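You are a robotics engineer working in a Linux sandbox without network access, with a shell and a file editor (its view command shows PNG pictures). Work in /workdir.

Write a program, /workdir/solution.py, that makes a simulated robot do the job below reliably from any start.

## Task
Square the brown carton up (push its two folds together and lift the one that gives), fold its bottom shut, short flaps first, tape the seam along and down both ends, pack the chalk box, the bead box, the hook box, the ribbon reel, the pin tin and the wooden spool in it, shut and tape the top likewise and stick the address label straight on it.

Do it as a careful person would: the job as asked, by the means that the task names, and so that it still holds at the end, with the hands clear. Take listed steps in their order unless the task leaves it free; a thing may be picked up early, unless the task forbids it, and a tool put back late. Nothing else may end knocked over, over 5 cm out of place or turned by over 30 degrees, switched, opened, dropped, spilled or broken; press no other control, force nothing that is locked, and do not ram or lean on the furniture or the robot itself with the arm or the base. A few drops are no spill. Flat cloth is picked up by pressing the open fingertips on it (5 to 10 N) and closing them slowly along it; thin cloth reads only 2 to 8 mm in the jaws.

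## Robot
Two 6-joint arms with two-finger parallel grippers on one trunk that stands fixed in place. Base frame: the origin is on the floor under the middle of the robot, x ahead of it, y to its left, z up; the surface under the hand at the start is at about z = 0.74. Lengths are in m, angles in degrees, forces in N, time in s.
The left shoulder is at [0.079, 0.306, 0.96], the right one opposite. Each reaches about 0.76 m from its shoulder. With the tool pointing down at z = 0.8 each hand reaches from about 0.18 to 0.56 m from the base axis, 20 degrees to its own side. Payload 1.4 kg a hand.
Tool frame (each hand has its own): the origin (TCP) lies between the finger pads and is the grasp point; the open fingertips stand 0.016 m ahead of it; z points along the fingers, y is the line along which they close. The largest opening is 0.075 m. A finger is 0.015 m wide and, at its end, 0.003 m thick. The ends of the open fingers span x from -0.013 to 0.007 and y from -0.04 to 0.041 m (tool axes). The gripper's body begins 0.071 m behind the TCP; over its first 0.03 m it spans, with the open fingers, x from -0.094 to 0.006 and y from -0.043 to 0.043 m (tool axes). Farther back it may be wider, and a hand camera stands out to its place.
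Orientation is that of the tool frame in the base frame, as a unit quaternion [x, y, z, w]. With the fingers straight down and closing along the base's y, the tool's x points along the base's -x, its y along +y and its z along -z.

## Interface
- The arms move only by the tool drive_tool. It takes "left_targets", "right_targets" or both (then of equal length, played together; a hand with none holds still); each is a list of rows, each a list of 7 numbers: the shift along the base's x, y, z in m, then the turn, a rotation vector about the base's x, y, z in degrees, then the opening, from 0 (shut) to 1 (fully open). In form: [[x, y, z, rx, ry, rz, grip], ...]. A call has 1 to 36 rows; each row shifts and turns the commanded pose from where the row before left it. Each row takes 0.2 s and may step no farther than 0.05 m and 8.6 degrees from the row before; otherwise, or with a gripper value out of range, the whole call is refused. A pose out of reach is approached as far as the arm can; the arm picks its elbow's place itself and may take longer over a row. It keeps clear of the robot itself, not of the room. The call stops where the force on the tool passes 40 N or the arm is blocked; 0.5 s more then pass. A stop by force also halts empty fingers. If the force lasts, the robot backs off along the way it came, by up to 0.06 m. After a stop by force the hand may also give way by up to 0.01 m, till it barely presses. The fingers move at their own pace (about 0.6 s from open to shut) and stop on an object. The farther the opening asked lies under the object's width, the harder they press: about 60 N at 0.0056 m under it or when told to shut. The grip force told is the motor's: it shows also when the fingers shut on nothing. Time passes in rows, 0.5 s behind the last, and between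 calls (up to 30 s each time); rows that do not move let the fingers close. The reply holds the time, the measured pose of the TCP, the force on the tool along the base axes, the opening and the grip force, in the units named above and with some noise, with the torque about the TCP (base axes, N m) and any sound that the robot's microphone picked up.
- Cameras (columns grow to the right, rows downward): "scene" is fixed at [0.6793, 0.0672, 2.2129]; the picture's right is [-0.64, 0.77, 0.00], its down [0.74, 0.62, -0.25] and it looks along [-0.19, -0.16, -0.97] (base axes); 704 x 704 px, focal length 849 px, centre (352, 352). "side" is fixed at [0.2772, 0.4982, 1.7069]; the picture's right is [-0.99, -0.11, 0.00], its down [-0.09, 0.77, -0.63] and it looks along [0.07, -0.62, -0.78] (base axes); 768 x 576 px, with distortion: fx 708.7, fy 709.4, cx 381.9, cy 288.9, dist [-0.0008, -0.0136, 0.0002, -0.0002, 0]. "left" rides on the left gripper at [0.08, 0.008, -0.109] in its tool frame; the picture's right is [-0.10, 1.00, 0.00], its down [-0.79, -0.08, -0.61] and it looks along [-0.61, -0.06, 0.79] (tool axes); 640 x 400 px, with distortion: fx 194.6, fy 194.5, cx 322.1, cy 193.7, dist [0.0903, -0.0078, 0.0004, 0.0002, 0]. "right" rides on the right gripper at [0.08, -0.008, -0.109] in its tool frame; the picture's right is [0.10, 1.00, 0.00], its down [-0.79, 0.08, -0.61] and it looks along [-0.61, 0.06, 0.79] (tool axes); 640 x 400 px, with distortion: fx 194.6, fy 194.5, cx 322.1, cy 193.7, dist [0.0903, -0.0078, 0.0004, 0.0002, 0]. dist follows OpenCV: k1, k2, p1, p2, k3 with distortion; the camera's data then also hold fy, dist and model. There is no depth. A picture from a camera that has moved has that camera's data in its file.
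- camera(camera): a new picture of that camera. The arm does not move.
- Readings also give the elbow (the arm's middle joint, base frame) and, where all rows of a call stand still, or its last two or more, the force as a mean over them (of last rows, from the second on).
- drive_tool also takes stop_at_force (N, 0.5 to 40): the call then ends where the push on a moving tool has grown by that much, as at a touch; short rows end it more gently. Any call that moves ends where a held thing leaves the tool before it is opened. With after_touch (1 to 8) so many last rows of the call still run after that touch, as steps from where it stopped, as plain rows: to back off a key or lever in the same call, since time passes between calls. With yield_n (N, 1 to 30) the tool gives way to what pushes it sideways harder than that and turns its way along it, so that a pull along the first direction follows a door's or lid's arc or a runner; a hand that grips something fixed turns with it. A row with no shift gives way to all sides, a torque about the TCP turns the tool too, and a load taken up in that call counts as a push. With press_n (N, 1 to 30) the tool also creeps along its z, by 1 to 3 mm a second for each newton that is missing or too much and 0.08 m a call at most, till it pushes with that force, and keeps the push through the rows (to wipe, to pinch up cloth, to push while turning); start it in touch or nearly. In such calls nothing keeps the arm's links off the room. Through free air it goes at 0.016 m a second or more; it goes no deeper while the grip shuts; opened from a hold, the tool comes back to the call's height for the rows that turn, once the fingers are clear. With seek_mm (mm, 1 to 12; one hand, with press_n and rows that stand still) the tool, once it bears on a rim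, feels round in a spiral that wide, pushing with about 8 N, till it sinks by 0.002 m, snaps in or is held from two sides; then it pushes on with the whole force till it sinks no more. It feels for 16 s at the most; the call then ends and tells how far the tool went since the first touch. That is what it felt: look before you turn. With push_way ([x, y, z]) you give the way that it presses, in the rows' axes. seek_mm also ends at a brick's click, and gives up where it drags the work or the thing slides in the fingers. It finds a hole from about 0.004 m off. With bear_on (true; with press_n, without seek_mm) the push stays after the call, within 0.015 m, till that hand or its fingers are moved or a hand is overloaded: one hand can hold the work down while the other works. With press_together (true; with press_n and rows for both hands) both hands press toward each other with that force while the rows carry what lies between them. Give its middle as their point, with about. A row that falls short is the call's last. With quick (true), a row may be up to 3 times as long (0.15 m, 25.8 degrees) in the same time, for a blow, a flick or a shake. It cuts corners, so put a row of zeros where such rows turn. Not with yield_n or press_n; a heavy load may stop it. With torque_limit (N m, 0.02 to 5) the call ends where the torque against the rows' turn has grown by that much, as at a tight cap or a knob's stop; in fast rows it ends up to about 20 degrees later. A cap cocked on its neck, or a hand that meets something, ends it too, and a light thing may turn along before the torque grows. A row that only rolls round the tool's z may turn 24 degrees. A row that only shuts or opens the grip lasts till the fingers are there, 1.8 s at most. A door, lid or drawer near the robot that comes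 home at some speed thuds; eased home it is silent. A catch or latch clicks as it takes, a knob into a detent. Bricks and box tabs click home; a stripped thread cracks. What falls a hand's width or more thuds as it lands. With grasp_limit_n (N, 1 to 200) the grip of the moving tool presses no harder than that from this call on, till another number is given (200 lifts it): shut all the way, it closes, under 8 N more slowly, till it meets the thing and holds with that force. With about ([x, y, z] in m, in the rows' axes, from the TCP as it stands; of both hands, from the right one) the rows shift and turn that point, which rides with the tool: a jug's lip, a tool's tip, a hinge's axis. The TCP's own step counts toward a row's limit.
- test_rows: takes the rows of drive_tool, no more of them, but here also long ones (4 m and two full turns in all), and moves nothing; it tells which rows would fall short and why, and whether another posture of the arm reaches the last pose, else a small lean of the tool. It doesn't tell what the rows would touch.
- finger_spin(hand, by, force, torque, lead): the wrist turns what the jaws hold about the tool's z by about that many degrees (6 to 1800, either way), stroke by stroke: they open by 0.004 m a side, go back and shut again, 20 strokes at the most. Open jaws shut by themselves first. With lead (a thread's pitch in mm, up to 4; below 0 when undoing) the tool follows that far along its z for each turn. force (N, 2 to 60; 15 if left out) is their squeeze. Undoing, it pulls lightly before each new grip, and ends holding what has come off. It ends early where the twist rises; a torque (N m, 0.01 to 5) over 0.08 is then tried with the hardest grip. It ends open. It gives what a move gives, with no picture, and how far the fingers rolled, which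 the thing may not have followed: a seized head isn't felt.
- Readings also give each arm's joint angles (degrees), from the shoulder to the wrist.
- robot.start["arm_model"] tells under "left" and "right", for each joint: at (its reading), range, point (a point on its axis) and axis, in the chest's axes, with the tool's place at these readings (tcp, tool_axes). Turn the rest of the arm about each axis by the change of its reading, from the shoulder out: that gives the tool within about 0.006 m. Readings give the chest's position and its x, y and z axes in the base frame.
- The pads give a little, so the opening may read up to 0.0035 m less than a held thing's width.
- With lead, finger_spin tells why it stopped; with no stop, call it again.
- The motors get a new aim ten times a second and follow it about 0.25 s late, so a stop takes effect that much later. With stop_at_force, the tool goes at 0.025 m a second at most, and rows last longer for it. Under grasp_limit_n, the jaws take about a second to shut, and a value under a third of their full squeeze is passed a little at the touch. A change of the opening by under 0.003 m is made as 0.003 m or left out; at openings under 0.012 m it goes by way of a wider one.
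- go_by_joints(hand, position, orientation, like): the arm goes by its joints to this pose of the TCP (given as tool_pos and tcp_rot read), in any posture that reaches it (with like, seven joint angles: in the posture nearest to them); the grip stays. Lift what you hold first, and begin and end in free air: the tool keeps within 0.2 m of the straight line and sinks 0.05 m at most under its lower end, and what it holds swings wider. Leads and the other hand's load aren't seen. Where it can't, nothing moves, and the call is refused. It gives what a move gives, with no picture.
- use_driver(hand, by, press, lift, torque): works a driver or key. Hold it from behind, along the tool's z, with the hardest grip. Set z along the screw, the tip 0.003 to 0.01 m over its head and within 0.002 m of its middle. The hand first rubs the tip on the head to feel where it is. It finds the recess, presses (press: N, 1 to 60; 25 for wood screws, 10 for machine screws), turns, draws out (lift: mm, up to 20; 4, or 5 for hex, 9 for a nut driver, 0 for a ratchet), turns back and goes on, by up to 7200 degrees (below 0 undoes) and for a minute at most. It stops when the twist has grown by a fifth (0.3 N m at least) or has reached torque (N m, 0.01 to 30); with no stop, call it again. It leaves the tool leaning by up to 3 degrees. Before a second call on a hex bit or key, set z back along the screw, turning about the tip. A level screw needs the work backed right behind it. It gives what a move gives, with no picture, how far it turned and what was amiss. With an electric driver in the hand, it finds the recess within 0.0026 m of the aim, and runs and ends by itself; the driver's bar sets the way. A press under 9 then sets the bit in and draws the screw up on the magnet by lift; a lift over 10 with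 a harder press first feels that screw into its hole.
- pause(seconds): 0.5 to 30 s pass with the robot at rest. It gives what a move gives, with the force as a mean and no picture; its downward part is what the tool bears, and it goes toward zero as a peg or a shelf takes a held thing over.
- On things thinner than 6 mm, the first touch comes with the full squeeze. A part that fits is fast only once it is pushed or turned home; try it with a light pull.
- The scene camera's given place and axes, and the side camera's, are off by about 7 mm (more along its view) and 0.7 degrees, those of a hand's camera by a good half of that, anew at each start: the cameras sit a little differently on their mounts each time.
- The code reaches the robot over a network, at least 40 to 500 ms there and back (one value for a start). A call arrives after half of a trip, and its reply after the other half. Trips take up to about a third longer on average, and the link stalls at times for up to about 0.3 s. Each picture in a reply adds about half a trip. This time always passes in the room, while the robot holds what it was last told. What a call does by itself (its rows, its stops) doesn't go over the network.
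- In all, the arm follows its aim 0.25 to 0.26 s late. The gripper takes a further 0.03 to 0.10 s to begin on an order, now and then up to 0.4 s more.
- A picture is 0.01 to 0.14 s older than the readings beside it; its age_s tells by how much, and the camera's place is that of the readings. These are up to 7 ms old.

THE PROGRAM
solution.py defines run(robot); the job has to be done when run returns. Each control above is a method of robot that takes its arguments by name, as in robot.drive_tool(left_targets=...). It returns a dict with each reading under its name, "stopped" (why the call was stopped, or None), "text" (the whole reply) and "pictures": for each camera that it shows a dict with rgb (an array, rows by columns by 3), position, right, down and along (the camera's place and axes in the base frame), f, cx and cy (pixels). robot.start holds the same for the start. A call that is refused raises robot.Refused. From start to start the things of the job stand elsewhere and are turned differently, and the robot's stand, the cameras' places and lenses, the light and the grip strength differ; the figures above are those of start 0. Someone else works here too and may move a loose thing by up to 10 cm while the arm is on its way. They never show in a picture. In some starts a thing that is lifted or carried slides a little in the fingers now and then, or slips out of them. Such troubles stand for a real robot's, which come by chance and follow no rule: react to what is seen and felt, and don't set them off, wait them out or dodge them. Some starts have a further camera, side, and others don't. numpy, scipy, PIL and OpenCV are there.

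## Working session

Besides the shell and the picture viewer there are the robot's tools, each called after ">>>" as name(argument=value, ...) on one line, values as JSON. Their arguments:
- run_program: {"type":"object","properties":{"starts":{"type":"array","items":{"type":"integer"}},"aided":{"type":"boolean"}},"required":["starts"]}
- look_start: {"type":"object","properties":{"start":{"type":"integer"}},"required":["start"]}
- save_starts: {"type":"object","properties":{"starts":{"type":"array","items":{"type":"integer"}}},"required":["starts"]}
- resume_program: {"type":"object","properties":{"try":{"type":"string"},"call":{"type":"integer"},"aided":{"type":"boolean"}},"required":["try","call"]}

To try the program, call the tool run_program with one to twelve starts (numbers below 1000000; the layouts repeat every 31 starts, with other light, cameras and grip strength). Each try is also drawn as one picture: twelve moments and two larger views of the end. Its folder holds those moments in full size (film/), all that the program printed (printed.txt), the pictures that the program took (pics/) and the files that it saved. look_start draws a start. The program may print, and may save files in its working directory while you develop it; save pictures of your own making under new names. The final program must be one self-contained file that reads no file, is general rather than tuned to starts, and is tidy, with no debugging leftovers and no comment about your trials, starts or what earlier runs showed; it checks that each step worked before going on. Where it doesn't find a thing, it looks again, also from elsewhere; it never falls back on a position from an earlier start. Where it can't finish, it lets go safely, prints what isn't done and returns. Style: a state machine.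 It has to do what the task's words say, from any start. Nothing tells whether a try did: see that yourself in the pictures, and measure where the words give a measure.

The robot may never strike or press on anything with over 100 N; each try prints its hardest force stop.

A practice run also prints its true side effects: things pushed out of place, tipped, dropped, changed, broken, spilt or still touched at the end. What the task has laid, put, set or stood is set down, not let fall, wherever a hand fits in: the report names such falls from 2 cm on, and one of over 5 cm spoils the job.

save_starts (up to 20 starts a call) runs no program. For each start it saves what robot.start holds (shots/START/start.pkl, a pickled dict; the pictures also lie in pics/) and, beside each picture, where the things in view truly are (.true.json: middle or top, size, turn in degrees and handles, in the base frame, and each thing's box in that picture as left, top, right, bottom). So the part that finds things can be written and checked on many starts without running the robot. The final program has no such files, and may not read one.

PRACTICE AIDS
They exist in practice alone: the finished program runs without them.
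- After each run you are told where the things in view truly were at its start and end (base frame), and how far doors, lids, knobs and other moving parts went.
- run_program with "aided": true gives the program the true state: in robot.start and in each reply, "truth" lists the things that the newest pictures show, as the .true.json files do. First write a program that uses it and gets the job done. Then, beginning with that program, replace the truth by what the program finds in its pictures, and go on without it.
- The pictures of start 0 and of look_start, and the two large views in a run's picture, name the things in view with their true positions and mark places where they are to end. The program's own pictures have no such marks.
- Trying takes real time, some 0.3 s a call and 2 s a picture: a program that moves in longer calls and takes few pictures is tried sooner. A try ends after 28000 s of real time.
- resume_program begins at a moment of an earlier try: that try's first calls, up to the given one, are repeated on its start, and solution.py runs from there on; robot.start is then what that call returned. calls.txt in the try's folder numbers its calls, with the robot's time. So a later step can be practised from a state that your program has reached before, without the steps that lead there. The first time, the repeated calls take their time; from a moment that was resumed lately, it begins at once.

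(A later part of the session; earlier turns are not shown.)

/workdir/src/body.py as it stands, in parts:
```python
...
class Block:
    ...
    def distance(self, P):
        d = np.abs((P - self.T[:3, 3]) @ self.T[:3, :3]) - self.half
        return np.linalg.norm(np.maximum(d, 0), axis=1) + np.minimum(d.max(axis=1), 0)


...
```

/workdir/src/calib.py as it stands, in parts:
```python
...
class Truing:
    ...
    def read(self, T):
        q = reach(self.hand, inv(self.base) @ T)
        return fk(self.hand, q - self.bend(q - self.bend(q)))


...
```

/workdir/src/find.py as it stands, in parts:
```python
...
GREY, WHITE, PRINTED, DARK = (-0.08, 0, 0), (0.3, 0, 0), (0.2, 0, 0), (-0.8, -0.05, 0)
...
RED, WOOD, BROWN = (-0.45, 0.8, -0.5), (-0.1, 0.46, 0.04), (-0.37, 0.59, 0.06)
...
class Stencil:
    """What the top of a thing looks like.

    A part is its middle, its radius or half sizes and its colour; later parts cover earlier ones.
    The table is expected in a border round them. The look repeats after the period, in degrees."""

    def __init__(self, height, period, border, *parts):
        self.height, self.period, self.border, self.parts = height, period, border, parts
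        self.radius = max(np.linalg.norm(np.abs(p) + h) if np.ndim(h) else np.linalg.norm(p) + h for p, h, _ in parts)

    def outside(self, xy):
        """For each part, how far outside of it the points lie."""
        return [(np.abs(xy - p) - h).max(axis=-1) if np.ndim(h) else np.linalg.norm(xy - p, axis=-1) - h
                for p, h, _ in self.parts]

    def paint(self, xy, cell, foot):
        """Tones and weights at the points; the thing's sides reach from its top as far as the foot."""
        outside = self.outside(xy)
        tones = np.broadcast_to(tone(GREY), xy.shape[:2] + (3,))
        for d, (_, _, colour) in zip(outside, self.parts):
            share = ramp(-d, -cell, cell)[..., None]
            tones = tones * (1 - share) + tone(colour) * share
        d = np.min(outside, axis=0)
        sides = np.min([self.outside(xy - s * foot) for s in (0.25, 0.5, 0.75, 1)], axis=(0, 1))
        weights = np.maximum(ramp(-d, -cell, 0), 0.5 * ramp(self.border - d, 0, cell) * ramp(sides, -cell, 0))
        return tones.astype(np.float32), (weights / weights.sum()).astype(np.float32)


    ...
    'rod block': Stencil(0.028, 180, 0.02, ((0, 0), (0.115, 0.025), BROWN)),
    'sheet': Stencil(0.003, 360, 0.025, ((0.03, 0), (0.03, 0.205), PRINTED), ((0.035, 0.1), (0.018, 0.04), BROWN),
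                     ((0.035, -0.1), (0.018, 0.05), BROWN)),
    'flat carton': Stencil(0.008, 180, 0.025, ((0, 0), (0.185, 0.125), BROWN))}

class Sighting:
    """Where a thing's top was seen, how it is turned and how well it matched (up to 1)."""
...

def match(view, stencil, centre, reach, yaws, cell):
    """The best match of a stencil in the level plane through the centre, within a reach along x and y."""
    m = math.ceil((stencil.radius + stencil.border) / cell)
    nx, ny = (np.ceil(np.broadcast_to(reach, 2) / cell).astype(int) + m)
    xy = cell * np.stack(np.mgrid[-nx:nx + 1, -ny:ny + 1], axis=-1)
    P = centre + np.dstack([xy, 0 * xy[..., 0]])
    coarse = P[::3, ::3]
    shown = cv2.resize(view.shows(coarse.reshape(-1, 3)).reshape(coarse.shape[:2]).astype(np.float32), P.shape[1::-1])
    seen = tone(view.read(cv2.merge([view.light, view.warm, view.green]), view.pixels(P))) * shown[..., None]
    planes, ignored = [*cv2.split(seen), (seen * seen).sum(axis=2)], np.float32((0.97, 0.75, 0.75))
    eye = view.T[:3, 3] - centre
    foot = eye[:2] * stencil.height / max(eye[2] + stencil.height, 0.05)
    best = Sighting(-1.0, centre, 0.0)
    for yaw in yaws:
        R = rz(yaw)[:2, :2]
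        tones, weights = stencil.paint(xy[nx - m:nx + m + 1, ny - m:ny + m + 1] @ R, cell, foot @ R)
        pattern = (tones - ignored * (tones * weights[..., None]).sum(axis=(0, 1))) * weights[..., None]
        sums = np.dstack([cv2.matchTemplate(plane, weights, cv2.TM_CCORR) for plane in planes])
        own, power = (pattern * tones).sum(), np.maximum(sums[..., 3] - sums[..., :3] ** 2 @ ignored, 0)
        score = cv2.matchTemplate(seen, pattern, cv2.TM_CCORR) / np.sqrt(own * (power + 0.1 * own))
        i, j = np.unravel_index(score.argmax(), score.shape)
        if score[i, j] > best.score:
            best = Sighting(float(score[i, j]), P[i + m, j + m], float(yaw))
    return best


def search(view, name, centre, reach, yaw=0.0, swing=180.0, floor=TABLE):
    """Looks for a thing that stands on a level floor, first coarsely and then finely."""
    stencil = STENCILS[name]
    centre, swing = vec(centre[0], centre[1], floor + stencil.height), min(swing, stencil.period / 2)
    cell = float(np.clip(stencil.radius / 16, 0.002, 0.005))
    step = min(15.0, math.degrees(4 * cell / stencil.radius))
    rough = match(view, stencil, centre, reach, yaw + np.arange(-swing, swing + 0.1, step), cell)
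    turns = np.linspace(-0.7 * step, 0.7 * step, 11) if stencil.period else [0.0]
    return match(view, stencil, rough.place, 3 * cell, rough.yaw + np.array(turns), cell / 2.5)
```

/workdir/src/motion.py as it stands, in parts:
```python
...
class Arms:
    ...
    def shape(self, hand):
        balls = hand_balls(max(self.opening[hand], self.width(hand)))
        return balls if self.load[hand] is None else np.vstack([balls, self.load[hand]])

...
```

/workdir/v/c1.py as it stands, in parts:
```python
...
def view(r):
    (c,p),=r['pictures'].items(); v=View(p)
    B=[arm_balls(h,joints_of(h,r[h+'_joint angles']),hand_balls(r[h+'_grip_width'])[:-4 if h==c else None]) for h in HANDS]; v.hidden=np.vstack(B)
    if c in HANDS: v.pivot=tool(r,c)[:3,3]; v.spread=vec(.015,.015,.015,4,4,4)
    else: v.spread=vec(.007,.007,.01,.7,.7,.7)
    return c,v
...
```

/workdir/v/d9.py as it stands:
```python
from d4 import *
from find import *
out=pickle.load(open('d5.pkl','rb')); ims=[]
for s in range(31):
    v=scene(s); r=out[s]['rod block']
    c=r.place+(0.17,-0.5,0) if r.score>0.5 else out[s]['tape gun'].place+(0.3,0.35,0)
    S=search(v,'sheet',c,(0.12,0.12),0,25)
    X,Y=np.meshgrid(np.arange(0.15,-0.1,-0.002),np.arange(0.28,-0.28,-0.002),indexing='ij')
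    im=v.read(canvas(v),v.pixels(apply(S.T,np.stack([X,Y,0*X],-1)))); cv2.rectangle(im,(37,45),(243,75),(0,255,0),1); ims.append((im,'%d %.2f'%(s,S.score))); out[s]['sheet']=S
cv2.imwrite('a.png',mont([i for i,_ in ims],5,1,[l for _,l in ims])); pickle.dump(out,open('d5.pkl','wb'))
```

View /workdir/v/a.png

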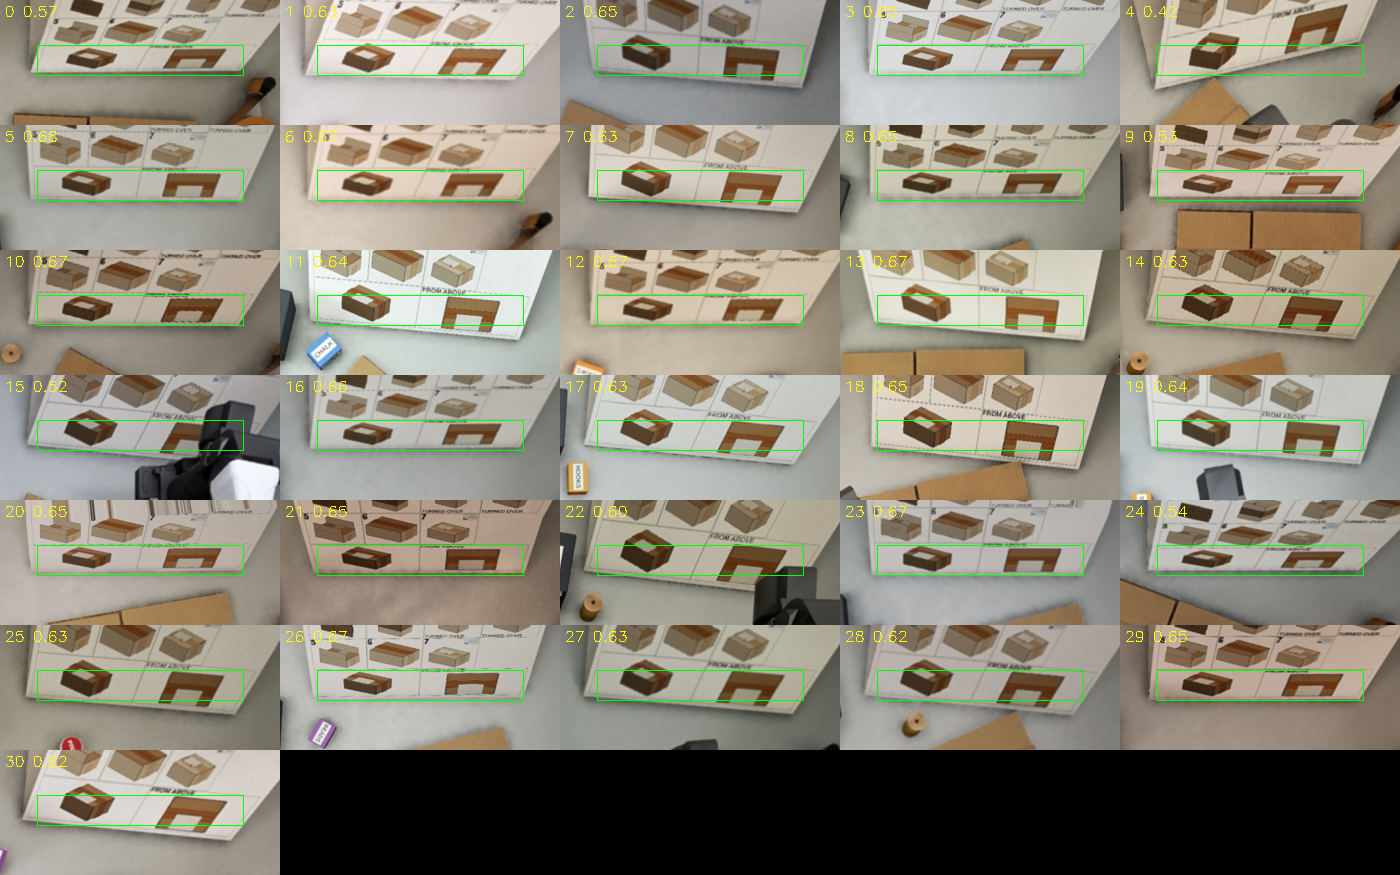

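```bash
cd /workdir && python3 - <<'E'
s=open('src/find.py').read()
s=s.replace("""    'sheet': Stencil(0.003, 360, 0.025, ((0.03, 0), (0.03, 0.205), PRINTED), ((0.035, 0.1), (0.018, 0.04), BROWN),
                     ((0.035, -0.1), (0.018, 0.05), BROWN)),
""","""    'sheet': Stencil(0.003, 360, 0.02, ((0.05, 0), (0.05, 0.205), PRINTED), ((0.052, 0.1), (0.026, 0.038), BROWN),
                     ((0.047, -0.1), (0.036, 0.05), BROWN), ((0.03, -0.1), (0.018, 0.027), PRINTED), slope=58),
""")
s=s.replace('''The look repeats after the period, in degrees."""

    def __init__(self, height, period, border, *parts):
        self.height, self.period, self.border, self.parts = height, period, border, parts
''','''The look repeats after the period, in degrees.
    A top with a slope rises along its x."""

    def __init__(self, height, period, border, *parts, slope=0):
        self.height, self.period, self.border, self.parts, self.slope = height, period, border, parts, slope
''')
s=s.replace('''    def paint(self, xy, cell, foot):
        """Tones and weights at the points; the thing's sides reach from its top as far as the foot."""
''','''    def paint(self, xy, cell, eye):
        """Tones and weights at points of the level plane as seen from the eye. The thing's sides have no weight."""
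        eye, points = eye @ ry(-self.slope), xy @ ry(-self.slope)[:2]
        xy = (eye + (points - eye) * eye[2] / (eye[2] - points[..., 2:]))[..., :2]
        foot = eye[:2] * self.height / max(eye[2], 0.05)
''')
s=s.replace('''    eye = view.T[:3, 3] - centre
    foot = eye[:2] * stencil.height / max(eye[2] + stencil.height, 0.05)
''','')
s=s.replace('''        R = rz(yaw)[:2, :2]
        tones, weights = stencil.paint(xy[nx - m:nx + m + 1, ny - m:ny + m + 1] @ R, cell, foot @ R)
''','''        R = rz(yaw)
        tones, weights = stencil.paint(xy[nx - m:nx + m + 1, ny - m:ny + m + 1] @ R[:2, :2], cell, (view.T[:3, 3] - centre) @ R)
''')
s=s.replace("def match(view, stencil, centre, reach, yaws, cell):","def match(view, stencil, centre, reach, yaws, cell, taken=()):")
s=s.replace('''within a reach along x and y."""''','''within a reach along x and y.

    Places within the taken blocks don't count."""''')
s=s.replace('''    best = Sighting(-1.0, centre, 0.0)
''','''    best, places = Sighting(-1.0, centre, 0.0), P[m:-m, m:-m]
    free = np.ones(places.shape[:2], bool)
    for block in taken:
        free &= block.distance(places.reshape(-1, 3)).reshape(free.shape) > 0
''')
s=s.replace("score = cv2.matchTemplate(seen","score = free * cv2.matchTemplate(seen").replace("P[i + m, j + m]","places[i, j]")
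s=s.replace("swing=180.0, floor=TABLE):","swing=180.0, taken=(), floor=TABLE):").replace("swing + 0.1, step), cell)","swing + 0.1, step), cell, taken)")
open('src/find.py','w').write(s)
E
cd v && python3 d9.py && python3 -c "
import cv2; i=cv2.imread('a.png'); cv2.imwrite('a.png',cv2.resize(i,None,fx=.7,fy=.7,interpolation=cv2.INTER_AREA))"
```

```text
(no output)
```

View /workdir/v/a.png

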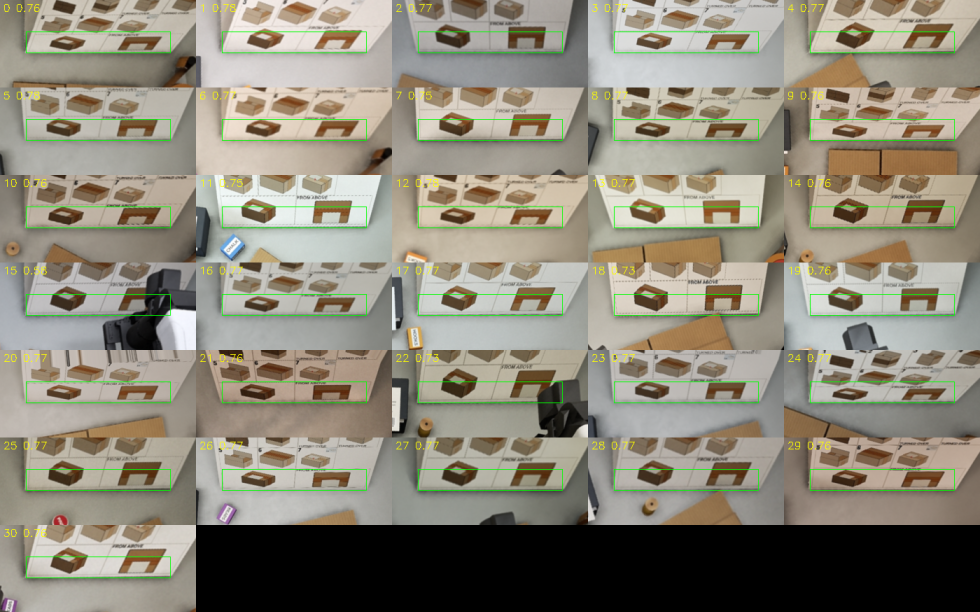

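```bash
cd /workdir
for r in 023 026 033 036 037; do echo "== $r"; cat runs/${r}_*/solution.py | grep -v "^import\|^from"; done
```

```text
== 023
def run(robot):
    b=Bot(robot)
    c=vec(0.431,-0.122,0.74); e=rz(-86)@vec(1,0,0); f=np.cross(UP,e)
    b.go('right',shifted(b.cmd['right'],0.10*UP))
    b.go('left',shifted(b.cmd['left'],0.06*UP))
    z=unit(-UP+0.58*f+0.3*e)
    TL=tiptool('left',c+0.025*e-0.150*f+0.03*UP,z,f); print(margin('left',TL))
    b.jgo('left',shifted(TL,0.03*UP)); b.go('left',TL); PL=touch(b,'left')
    mv(b,'left',0.006*UP+0.004*f)
    for i in range(4):
        mv(b,'left',0.004*f+0.7*UP*(PL[2,3]+0.006-b.pose('left')[2,3]))
    b.pic('left'); walls(b)
    touch(b,'left',-0.02*UP+0.005*f); mv(b,'left',-0.010*UP); c,e,f=carton(b,'left'); walls(b)
    z=aim(85,63); TR=tiptool('right',c+0.283*e-0.04*f+0.03*UP,z,e)
    b.jgo('right',shifted(TR,0.03*UP)); b.go('right',TR); PR=touch(b,'right')
    mv(b,'left',-0.008*UP)
    mv(b,'right',-0.032*e+0.002*UP); b.pic('right'); walls(b)
    T0=b.cmd['right']; B=vec(0,0,0)
    for th in (10,20,30,45,60):
        b.go('right',shifted(T0,arc(B,e,th)-arc(B,e,2)),v=0.004); brief(b,'right'); b.pic('left'); walls(b)
== 026
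def run(robot):
    b=Bot(robot)
    e=rz(-86)@vec(1,0,0); f=np.cross(UP,e); c=vec(0.446,-0.112,0.74)
    mv(b,'left',-0.008*UP)
    T0=b.cmd['right']; B=vec(0,0,0)
    def see(tag):
        b.pic('right'); print(tag,[(t['name'][13:],t.get('now'),t.get('tilt')) for t in b.truth if 'wall' in t['name'] or t['name']=='brown carton'][:2])
    def to(ths,r=0.15): b.play({'right':[shifted(T0,arc(B,e,th,r)-arc(B,e,91)) for th in ths]})
    at=91
    for top in (120,130,140):
        to(range(at,top+1,3)); see(top)
        to(range(top,104,-3)); at=105
        if top==120:
            to(range(105,60,-3)); at=63; see('back at 63')
        if top==130:
            to(range(105,70,-3)); at=72; see('back at 72')
    to(range(105,70,-3));see('back at 72')
    mv(b,'right',0.03*e+0.03*UP); see('free')
== 033
def cs(a): return math.cos(math.radians(a)),math.sin(math.radians(a))
def run(robot):
    a=Arms(robot); eye=Eye(robot); h='right'
    a.shift('left',0.012*UP,0.004); a.shift('left',vec(-0.035,0,0.01),0.01)
    C=vec(0.45,-0.108,0.74); tube=[standing(C,-84,(0.24,0.25,0.16))]
    a.park('left',tube+[standing((0.4,0.25),0,(0.5,0.5,0.08))])
    eye.state('scene','side')
    if 'C' in eye.t: C=vec(*eye.t['C']['centre'][:2],0.74); yaw=eye.t['C']['yaw']
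    else: yaw=-84
    e=rz(yaw)@vec(1,0,0); f=np.cross(UP,e); C=C+0.013*e; tube=[standing(C,yaw,(0.24,0.25,0.16))]
    def R(p): return axes(aim(yaw+90,p),-(f*cs(p)[1]+UP*cs(p)[0]))
    def pose(edge,th,p):
        c,s=cs(th); hinge=edge-0.175*(c*f-s*UP)+0.153*(s*f+c*UP)
        return frame(hinge-0.06*aim(yaw+90,p),R(p))
    p0=32
    T=frame(C-0.125*f+0.158*UP+0.012*aim(yaw+90,p0),R(p0))
    a.travel(h,shifted(T,-0.05*T[:3,2]),tube,0.06); a.settle(h,shifted(T,-0.05*T[:3,2])); eye.pic(h)
    a.line(h,T,0.01); eye.state(h)
    a.grip(h,0,grasp_limit_n=20); brief(a,h,'grip'); eye.state(h,'side')
    Cn=vec(0.43,-0.14,0.74); E1=Cn-0.078*f; E0=C+0.125*f
    for s,th,p,up in ((0.2,15,40,0),(0.6,35,55,0.005),(1,62,70,0.02),(1,72,74,0.0),(1,82,76,0),(1,90,78,0)):
        a.line(h,pose(E0+(E1-E0)*s+up*UP,th,p),0.012); brief(a,h,th); eye.state('side')
    a.grip(h,0.04); a.shift(h,-0.05*a.cmd[h][:3,2]); eye.state('side','scene',h)
== 036
def run(robot):
    a=Arms(robot); eye=Eye(robot); h='right'; a.opening[h]=0
    yaw=-84; e=rz(yaw)@vec(1,0,0); f=np.cross(UP,e)
    def R(p): return axes(aim(yaw+90,p),-(f*cs(p)[1]+UP*cs(p)[0]))
    def pose(edge,th,p):
        c,s=cs(th); hinge=edge-0.175*(c*f-s*UP)+0.153*(s*f+c*UP)
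        return frame(hinge-0.06*aim(yaw+90,p),R(p))
    E1=vec(0.43,-0.14,0.74)-0.078*f
    a.line(h,pose(E1,84,66),0.008); eye.state('side')
    a.line(h,pose(E1-0.048*e,84,66),0.008); eye.state('side')
    a.line(h,pose(E1-0.048*e,90,76),0.008); eye.state('side')
    a.grip(h,0.04); a.shift(h,-0.04*a.cmd[h][:3,2]+vec(-0.03,-0.03,0)); eye.state('side','scene')
== 037
def run(robot):
    a=Arms(robot); eye=Eye(robot)
    print(np.round(a.joints('right')))
    a.shift('right',-0.04*a.cmd['right'][:3,2]+vec(-0.005,0,0.0)); eye.state('side')
    a.line('right',frame(a.cmd['right'][:3,3]+vec(-0.05,-0.05,0.01),a.cmd['right'][:3,:3]));  n=eye.state('side','scene')
    t=eye.t.get("C",dict(yaw=-81,centre=(0.343,-0.107,0.866))); yaw=t['yaw']; c=vec(*t['centre'])+0.0767*rz(yaw)@vec(0,1,0)
    B=Box(c,yaw,90,0.179); table=[standing((0.4,0.25),0,(0.5,0.5,0.08))]
    th=[-15,0,45,90,135]; rho=0.055
    bl=[B.blocks(dict(L=max(t,0),R=max(t,0))) for t in th]
    RL=choose('left',[B.on('L',t,rho) for t in th],bl,0,azs=range(-140,0,20),pitches=(45,55,65,75))
    oth=[balls_at('left',tipped(B.on('L',t,rho),RL),0) for t in th]
    RR=choose('right',[B.on('R',t,rho) for t in th],bl,0,oth,azs=range(0,160,20),pitches=(45,55,65,75))
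    def P(t): return {'left':tipped(B.on('L',t,rho),RL),'right':tipped(B.on('R',t,rho),RR)}
    solid=[standing(B.c,B.yaw,(0.25,0.16,0.25))]
    for h in ('right','left'):
        T=P(-25)[h]; a.travel(h,T,solid+table,0); a.settle(h,T)
    eye.state('left','right')
    at=-25
    for to in (30,60,90,60,20,90,115,135,90,40,0):
        ts=np.linspace(at,to,abs(to-at)//5+1)[1:]; at=to
        a.run({h:[P(t)[h] for t in ts] for h in HANDS}); print(to,end=' '); eye.state('left','side')
```

```bash
cd /workdir && for r in 044 048 049 054 055 064 068 069 071; do echo "== $r"; cat runs/${r}_*/solution.py | grep -v "^import\|^from"; done
```

```text
== 044
def run(robot):
    a=Arms(robot); eye=Eye(robot); h='right'; a.opening[h]=0
    yaw=-76; c=vec(0.338,-0.115,0)+0.0767*rz(yaw)@vec(0,1,0)
    B=Box(c,yaw,90,0.179); table=[standing((0.4,0.25),0,(0.5,0.5,0.08)),WALL16]
    solid=[standing(B.c,B.yaw,(0.235,0.16,0.255))]
    z=a.cmd[h][:3,2]
    a.shift(h,0.008*UP); a.grip(h,0.05); a.shift(h,-0.025*z+0.015*UP);  a.line(h,frame(a.cmd[h][:3,3]+0.05*UP,axes(aim(14,60),aim(104,0))),0.01); eye.state('right')
    t=eye.t.get('C',dict(yaw=yaw,centre=(0.338,-0.115,0))); yaw=t['yaw']; c=vec(*t['centre'])+0.0767*rz(yaw)@vec(0,1,0); B=Box(c,yaw,90,0.179)
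    def R(az,p): return axes(aim(az,p),aim(az+90,0))
    AZ={'left':yaw,'right':90}; K={'left':'L','right':'R'}
    def at(h,x,z,p):
        hg,n,_,_=B.hinge(K[h]); return tipped(hg+x*n+z*UP,R(AZ[h],p))
    def go(h,*pts,step=0.006):
        path=[a.cmd[h]]
        for p in pts: path+=between(path[-1],at(h,*p),step)
        a.run({h:path[1:]})
    def st(tag,h):
        hg,n,_,_=B.hinge(K[h]); d=apply(a.pose(h),TIP)-hg; F=a.force(h)
        print(tag,'tip',round(1000*d@n),round(1000*d[2]),'F',round(F@n,1),F[2],end=' '); k=eye.state(h)
        if abs(k.get('C left wall',{}).get('now',90)-90)>25: raise Trouble('skew')
    a.travel('left',at('left',-0.03,-0.012,35),solid+table,0.07); go('left',(-0.003,-0.012,35))
    a.travel(h,at(h,-0.02,0.065,45),solid+table,0); st('ready',h)
    go(h,(0.035,0.06,45),(0.055,0.04,48)); st('b',h)
    go(h,(0.065,0.015,50),(0.058,-0.005,52)); st('90',h)
    go(h,(0.03,0.07,48)); st('up',h)
    go(h,(0.05,0.03,50),(0.055,-0.01,55),(0.045,-0.025,58)); st('115',h)
    go(h,(0.045,0.05,55)); st('up',h)
    go(h,(0.05,-0.01,55),(0.04,-0.045,62)); st('135',h)
    go(h,(0.04,0.05,55)); st('up',h)
    eye.state('side')
== 048
def run(robot):
    a=Arms(robot); eye=Eye(robot); D=(0.351,-0.173,-64)
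    B=boxof(eye,D)
    squeeze(a,B,'L',0.034,dict(L=59,R=106)); eye.state('right'); B=boxof(eye,D)
    a.travel('right',frame(vec(0.36,-0.40,1.0),RZ(40,60)),B.blocks(dict(L=90,R=106))+TABLE16)
    def rep(): print(np.round(a.force('left'),1),end=' '); eye.state('left')
    sidebend(a,B,'F',80,dict(L=90,R=106),report=rep); eye.state('left'); B=boxof(eye,D)
    sidebend(a,B,'N',80,dict(L=90,R=106,F=42),report=rep); eye.state('left','side')
== 049
def run(robot):
    a=Arms(robot); eye=Eye(robot); D=(0.4,-0.168,-59)
    B=boxof(eye,D)
    def rep(): print(np.round(a.force('left'),1),end=' '); eye.state('left')
    sidebend(a,B,'N',90,dict(L=90,R=92,F=28,N=38),report=rep); eye.state('left'); B=boxof(eye,D)
    sidebend(a,B,'F',90,dict(L=90,R=92,F=28,N=43),report=rep); eye.state('left'); B=boxof(eye,D)
    h='right'
    G=lying((0.396,-0.5587),14); T=G@gun_grasp(20,0,0.05)
    a.travel(h,shifted(T,-0.08*T[:3,2]),solid(B),0.06)
    a.line(h,T); a.settle(h,T); a.grip(h,0,grasp_limit_n=200)
    a.shift(h,0.035*UP,0.01)
    G2=lying((0.37,-0.49),55); T2=G2@gun_grasp(20,0,0.05)
    a.line(h,shifted(T2,0.035*UP))
    a.line(h,shifted(T2,0.005*UP),0.005)
    a.grip(h,0.06); a.shift(h,-0.09*T2[:3,2]); eye.state('right')
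    G3=lying(*gun_truth(eye.t['red tape gun'])) if 'red tape gun' in eye.t else G2; T=G3@gun_grasp(25,1,0.04)
    a.travel(h,shifted(T,-0.09*T[:3,2]),[standing(G3[:3,3],0,(0.5,0.5,0.05))]+solid(B))
    a.line(h,T); a.settle(h,T); a.grip(h,0)
    a.shift(h,0.08*UP,0.01); eye.state('right','scene')
== 054
def run(robot):
    a=Arms(robot); eye=Eye(robot); D=(0.408,-0.196,-57); h='right'; a.opening[h]=0
    B=boxof(eye,D); l='left'; top=B.c+UP*B.H
    Ls=[]
    for sg in (1,-1):
        R=axes(aim(B.yaw,10),sg*UP); L=frame(top-0.07*B.e+0.085*UP-R@vec(-0.044,-sg*0.043,-0.075),R)
        Ls.append((min(comfort(l,shifted(L,-d*UP),0,TABLE16,a.balls(h)) for d in (0,0.1)),sg,L))
    print([x[:2] for x in Ls],file=sys.stderr); L=max(Ls)[2]
    a.travel(l,L,B.blocks(dict(L=90,R=90,F=42,N=36))+TABLE16,0.01); a.settle(l,L); eye.state(l,'side')
    a.shift(l,-0.04*UP,0.006); brief(a,l); eye.state(l)
    a.shift(l,-0.03*UP,0.006); brief(a,l); eye.state(l)
    for i in range(5):
        a.shift(l,-0.012*UP,0.006); brief(a,l)
        if a.force(l)[2]>18: break
    eye.state(l,'side','scene')
== 055
def run(robot):
    a=Arms(robot); eye=Eye(robot); D=(0.412,-0.208,-57); h='right'; a.opening[h]=0
    B=boxof(eye,D); top=B.c+UP*B.H; s=-B.e
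    def W(x,z,b=88): return gun_pose(top+x*B.e+z*UP,s,b)@gun_grasp(25,1,0.04)
    a.line(h,W(0.155,-0.05),0.01); a.settle(h,W(0.155,-0.05)); brief(a,h); eye.state('scene')
    off=a.cmd[h]@inv(W(0.155,-0.05))
    for x,z in ((0.125,-0.05),(0.10,-0.05),(0.085,-0.05),(0.085,-0.015),(0.1,0.015),(0.085,0.005),(0.07,-0.005)):
        a.line(h,off@W(x,z),0.004); brief(a,h,(x,z)); print([t for t in a.last['text'].split('\n') if not t.startswith(('left_','right_','time','chest'))]); eye.state('scene')
    eye.state('left')
== 064
def run(robot):
    a=Arms(robot); eye=Eye(robot); D=(0.422,-0.226,-56); h='right'; a.opening[h]=0; l='left'
    B=boxof(eye,D); g=Gun(a,B,eye); a.cmd[h]=lastcmd('058',h); a.load[h]=gun_load(g.G); a.cmd[l]=a.pose(l)
    P=dict(pic=None,y=0.003); g.off=vec(0,-0.012,0)
    g.go(-0.19,0.06,70,0,0,rounds=1,**P); g.go(0.02,0.06,70,0,0,rounds=1,**P)
    L=tipped(g.top-0.085*B.e+0.105*B.f-0.025*UP,RZ(B.yaw-42,20))
    a.travel(l,L,[standing(B.c,B.yaw,(0.227,0.157,B.H))],0); a.settle(l,L); a.shift(l,-0.05*B.f,0.008)
    for i in range(4):
        eye.state('scene'); B=boxof(eye,(0.42,-0.245,-44))
        if B.yaw>-46: break
        a.shift(l,-0.008*B.f,0.004)
    a.shift(l,0.03*B.f); a.shift(l,0.07*UP); g=Gun(a,B,eye); g.off=vec(0,-0.012,0)
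    p=g.top-0.075*B.e+0.058*B.f; L=tipped(p,RZ(B.yaw-48,18)@rz(-30))
    a.line(l,shifted(L,0.045*UP)); a.settle(l,shifted(L,0.045*UP)); a.line(l,shifted(L,0.012*UP))
    a.line(l,loaded(l,shifted(L,0.012*UP),[(-15*UP,p)]),0.008); brief(a,l); eye.state('scene')
    g.go(-0.04,0.05,60,0,0,**P); g.go(-0.04,0.022,60,0,-6,**P);g.go(-0.09,0.022,52,-1,-6,**P)
    P=dict(pic=None,y=0.003,rounds=1,free=(0,0,0))
    for x in (-0.12,-0.13,-0.14,-0.15,-0.16,-0.17,-0.18):
        g.go(x,0.02,45,-1,-4,**P); d,b=g.where()
        if d[2]<0.008 or d[0]<-0.146: break
    g.go(-0.15,-0.005,40,0,-1,**P); eye.state('left')
    g.go(-0.14,-0.005,40,3,0,**P); eye.state('left')
    g.go(-0.14,-0.03,40,3,-1,**P)
    g.go(-0.14,-0.055,40,3,-1,**P); eye.state('left')
    for b in (44,48,52,56,60,64): g.go(-0.14,-0.055,b,3,0,**P)
    eye.state('left'); g.go(-0.16,-0.05,60,0,0,**P); g.go(-0.18,0.04,65,0,0,**P); eye.state('scene','left','side')
== 068
def run(robot):
    a=Arms(robot); eye=Eye(robot); D=(0.403,-0.254,-45); h='right'; a.opening[h]=0; l='left'; a.opening[l]=0
    B=boxof(eye,D); g=Gun(a,B,eye); a.cmd[h]=lastcmd('064',h,22); a.load[h]=gun_load(g.G); a.cmd[l]=lastcmd('064',l,13)
    g.off=vec(-0.003,-0.008,0)
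    P=dict(pic=None,y=-0.002,rounds=1,free=(0,0,0))
    g.go(-0.15,-0.003,38,0,-1,**P); g.go(-0.15,-0.018,38,0,-1,**P); g.go(-0.14,-0.018,38,1,-1,**P); g.go(-0.14,-0.018,38,5.5,-1,**P)
    for z in (-0.026,-0.034,-0.042,-0.05,-0.058,-0.066,-0.074): g.go(-0.14,z,38,5.5,-1,**P)
    for b in (45,50,55,60,65):
        g.go(-0.137,-0.074,b,1.5,-1,**P)
        if 'snap' in a.last['text']: break
    g.go(-0.16,-0.055,b,0,0,**P); g.go(-0.17,0.04,65,0,0,**P); eye.state('scene','left','side')
== 069
def run(robot):
    a=Arms(robot); eye=Eye(robot); D=(0.403,-0.254,-45); h='right'; a.opening[h]=0; l='left'; a.opening[l]=0
    B=boxof(eye,D); g=Gun(a,B,eye); a.cmd[h]=lastcmd('068',h); a.load[h]=gun_load(g.G); a.cmd[l]=lastcmd('064',l,13)
    g.off=vec(-0.003,-0.008,0)
    P=dict(pic=None,y=-0.002,rounds=1,free=(0,0,0))
    g.go(-0.155,-0.07,56,0,-1,step=0.012,**P)
    for z in (-0.08,-0.087,-0.094,-0.101,-0.108,-0.115,-0.125):
        g.go(-0.146,z,56,0.5,-1,**P)
        if 'snap' in a.last['text']: break
    g.go(-0.17,-0.07,60,0,0,step=0.012,**P); g.go(-0.17,0.05,65,0,0,step=0.015,**P); g.go(0,0.07,70,0,0,step=0.02,**P)
    box=[standing(B.c,B.yaw,(0.227,0.157,B.H))]+TABLE16
    a.line(l,shifted(a.pose(l),0.05*UP),0.01); eye.pic('left'); a.park(l,box)
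    T=lying((0.36,-0.49),60)@g.G
    a.travel(h,shifted(T,0.21*UP),box)
    T=lying((0.33,-0.5),40)@g.G
    a.line(h,shifted(T,0.21*UP)); a.line(h,shifted(T,0.03*UP)); a.line(h,shifted(T,0.002*UP),0.005); a.grip(h,0.05); a.load[h]=None; a.shift(h,0.1*UP)
    eye.state('scene')
    p0=B.c-0.09*B.e-0.078*B.f+0.12*UP; c0=B.c+0.113*B.e; R0=RZ(30,55)
    a.travel(h,tipped(p0-0.03*B.f,R0),box,0); a.line(h,tipped(p0,R0),0.008)
    a.run({h:[tipped(c0+rz(-t)@(p0-c0),R0) for t in np.arange(0,35,2.0)]}); a.shift(h,vec(-0.04,-0.02,0)); a.park(h,[standing((0.52,-0.17),-80,(0.23,0.16,0.18))]); eye.state('scene')
    B=boxof(eye,(0.44,-0.18,-80)); box=[standing(B.c,B.yaw,(0.227,0.157,B.H)),standing((0.45,-0.45),40,(0.35,0.15,0.06))]+TABLE16
    pv=B.c+0.097*UP-0.05*B.f; sweep=[Block(frame(pv,rz(B.yaw)),(0.1135,0.17,0.17))]+[standing((0.4,0.24),0,(0.5,0.5,0.04)),WALL16]
    R={}; p={}
    for k in HANDS:
        p[k]=pv-SIDE[k]*0.1135*B.e
        R[k]=choose(k,[p[k],p[k]+0.07*UP],[sweep]*2,0,azs=range(-180,180,15),pitches=(15,30,45,55),ok=lambda R:SIDE[k]*R[:,2]@B.e>0.55)
    for k in HANDS:
        T=tipped(p[k]-SIDE[k]*0.03*B.e,R[k]); a.travel(k,T,box,0); a.settle(k,T); eye.pic(k)
    def at(d,F): return {k:loaded(k,tipped(p[k]+d,R[k]),[(SIDE[k]*F*B.e,p[k]+d)]) for k in HANDS}
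    def go(d,F,n=8):
        T=at(d,F); a.run({k:[blend(a.cmd[k],T[k],(i+1)/n) for i in range(n)] for k in HANDS})
    go(0*UP,0); go(0*UP,7); [brief(a,k) for k in HANDS]; eye.state('scene')
    for z in (0.03,0.06,0.08): go(z*UP,7); eye.state('scene')
    for z in (0.06,0.04,0.03): go(z*UP,7); eye.state('scene')
    go(0.03*UP,0); eye.state('scene')
== 071
def run(robot):
    a=Arms(robot); eye=Eye(robot); h='right'; a.opening[h]=0; l='left'; a.opening[l]=0
    e=aim(-74,0); f=np.cross(UP,e); c=vec(0.522,-0.153,0.897)
    box=[standing(c-0.037*f,-74,(0.227,0.18,0.157)),standing((0.45,-0.45),40,(0.35,0.15,0.06)),standing((0.4,0.24),0,(0.5,0.5,0.035)),standing((0.62,0.14),0,(0.13,0.12,0.08)),standing((0.54,0.31),0,(0.04,0.04,0.23)),WALL16]
    d=aim(4,0); a.cmd[l]=lastcmd('070',l,-5)
    def rep(cam=l):
        eye.pic(cam); t=eye.new.get('address label',{}); print(np.round(a.pose(l)[:3,3],3),a.force(l),a.width(l),[t.get(k) for k in ('centre','yaw','tilt','foot_top_z')],eye.new.get('label feeder',{}).get('centre'),heard(a))
    def mv(dd,k=l,step=0.005):
        s=a.play({k:between(a.cmd[k],shifted(a.cmd[k],dd),step)})
        if s: print(s)
    for dd in (0.015*UP+0.003*d,0.015*UP+0.003*d,0.015*UP+0.003*d,0.015*UP+0.003*d,0.02*UP,0.12*UP): mv(dd); rep()
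    T=frame(c-0.085*e+0.10*UP,axes(aim(-74,12),UP)); a.line(l,T); a.settle(l,T); rep()
    R=RZ(35,55); P=tipped(c+0.0*e+0.06*UP,R)
    a.travel(h,shifted(P,0.06*e),box,0); a.settle(h,shifted(P,0.06*e)); rep(h)
    for z in (0.04,0.02,0.015,0.01): mv(-z*UP); rep(h)
    a.line(h,P); mv(-0.065*UP,h); brief(a,h); rep(h)
    a.grip(l,0.012); rep(h); mv(-0.04*e); rep(h); mv(-0.04*e+0.03*UP); rep(h)
    mv(0.04*UP,h); rep(h); eye.pic('scene')
```

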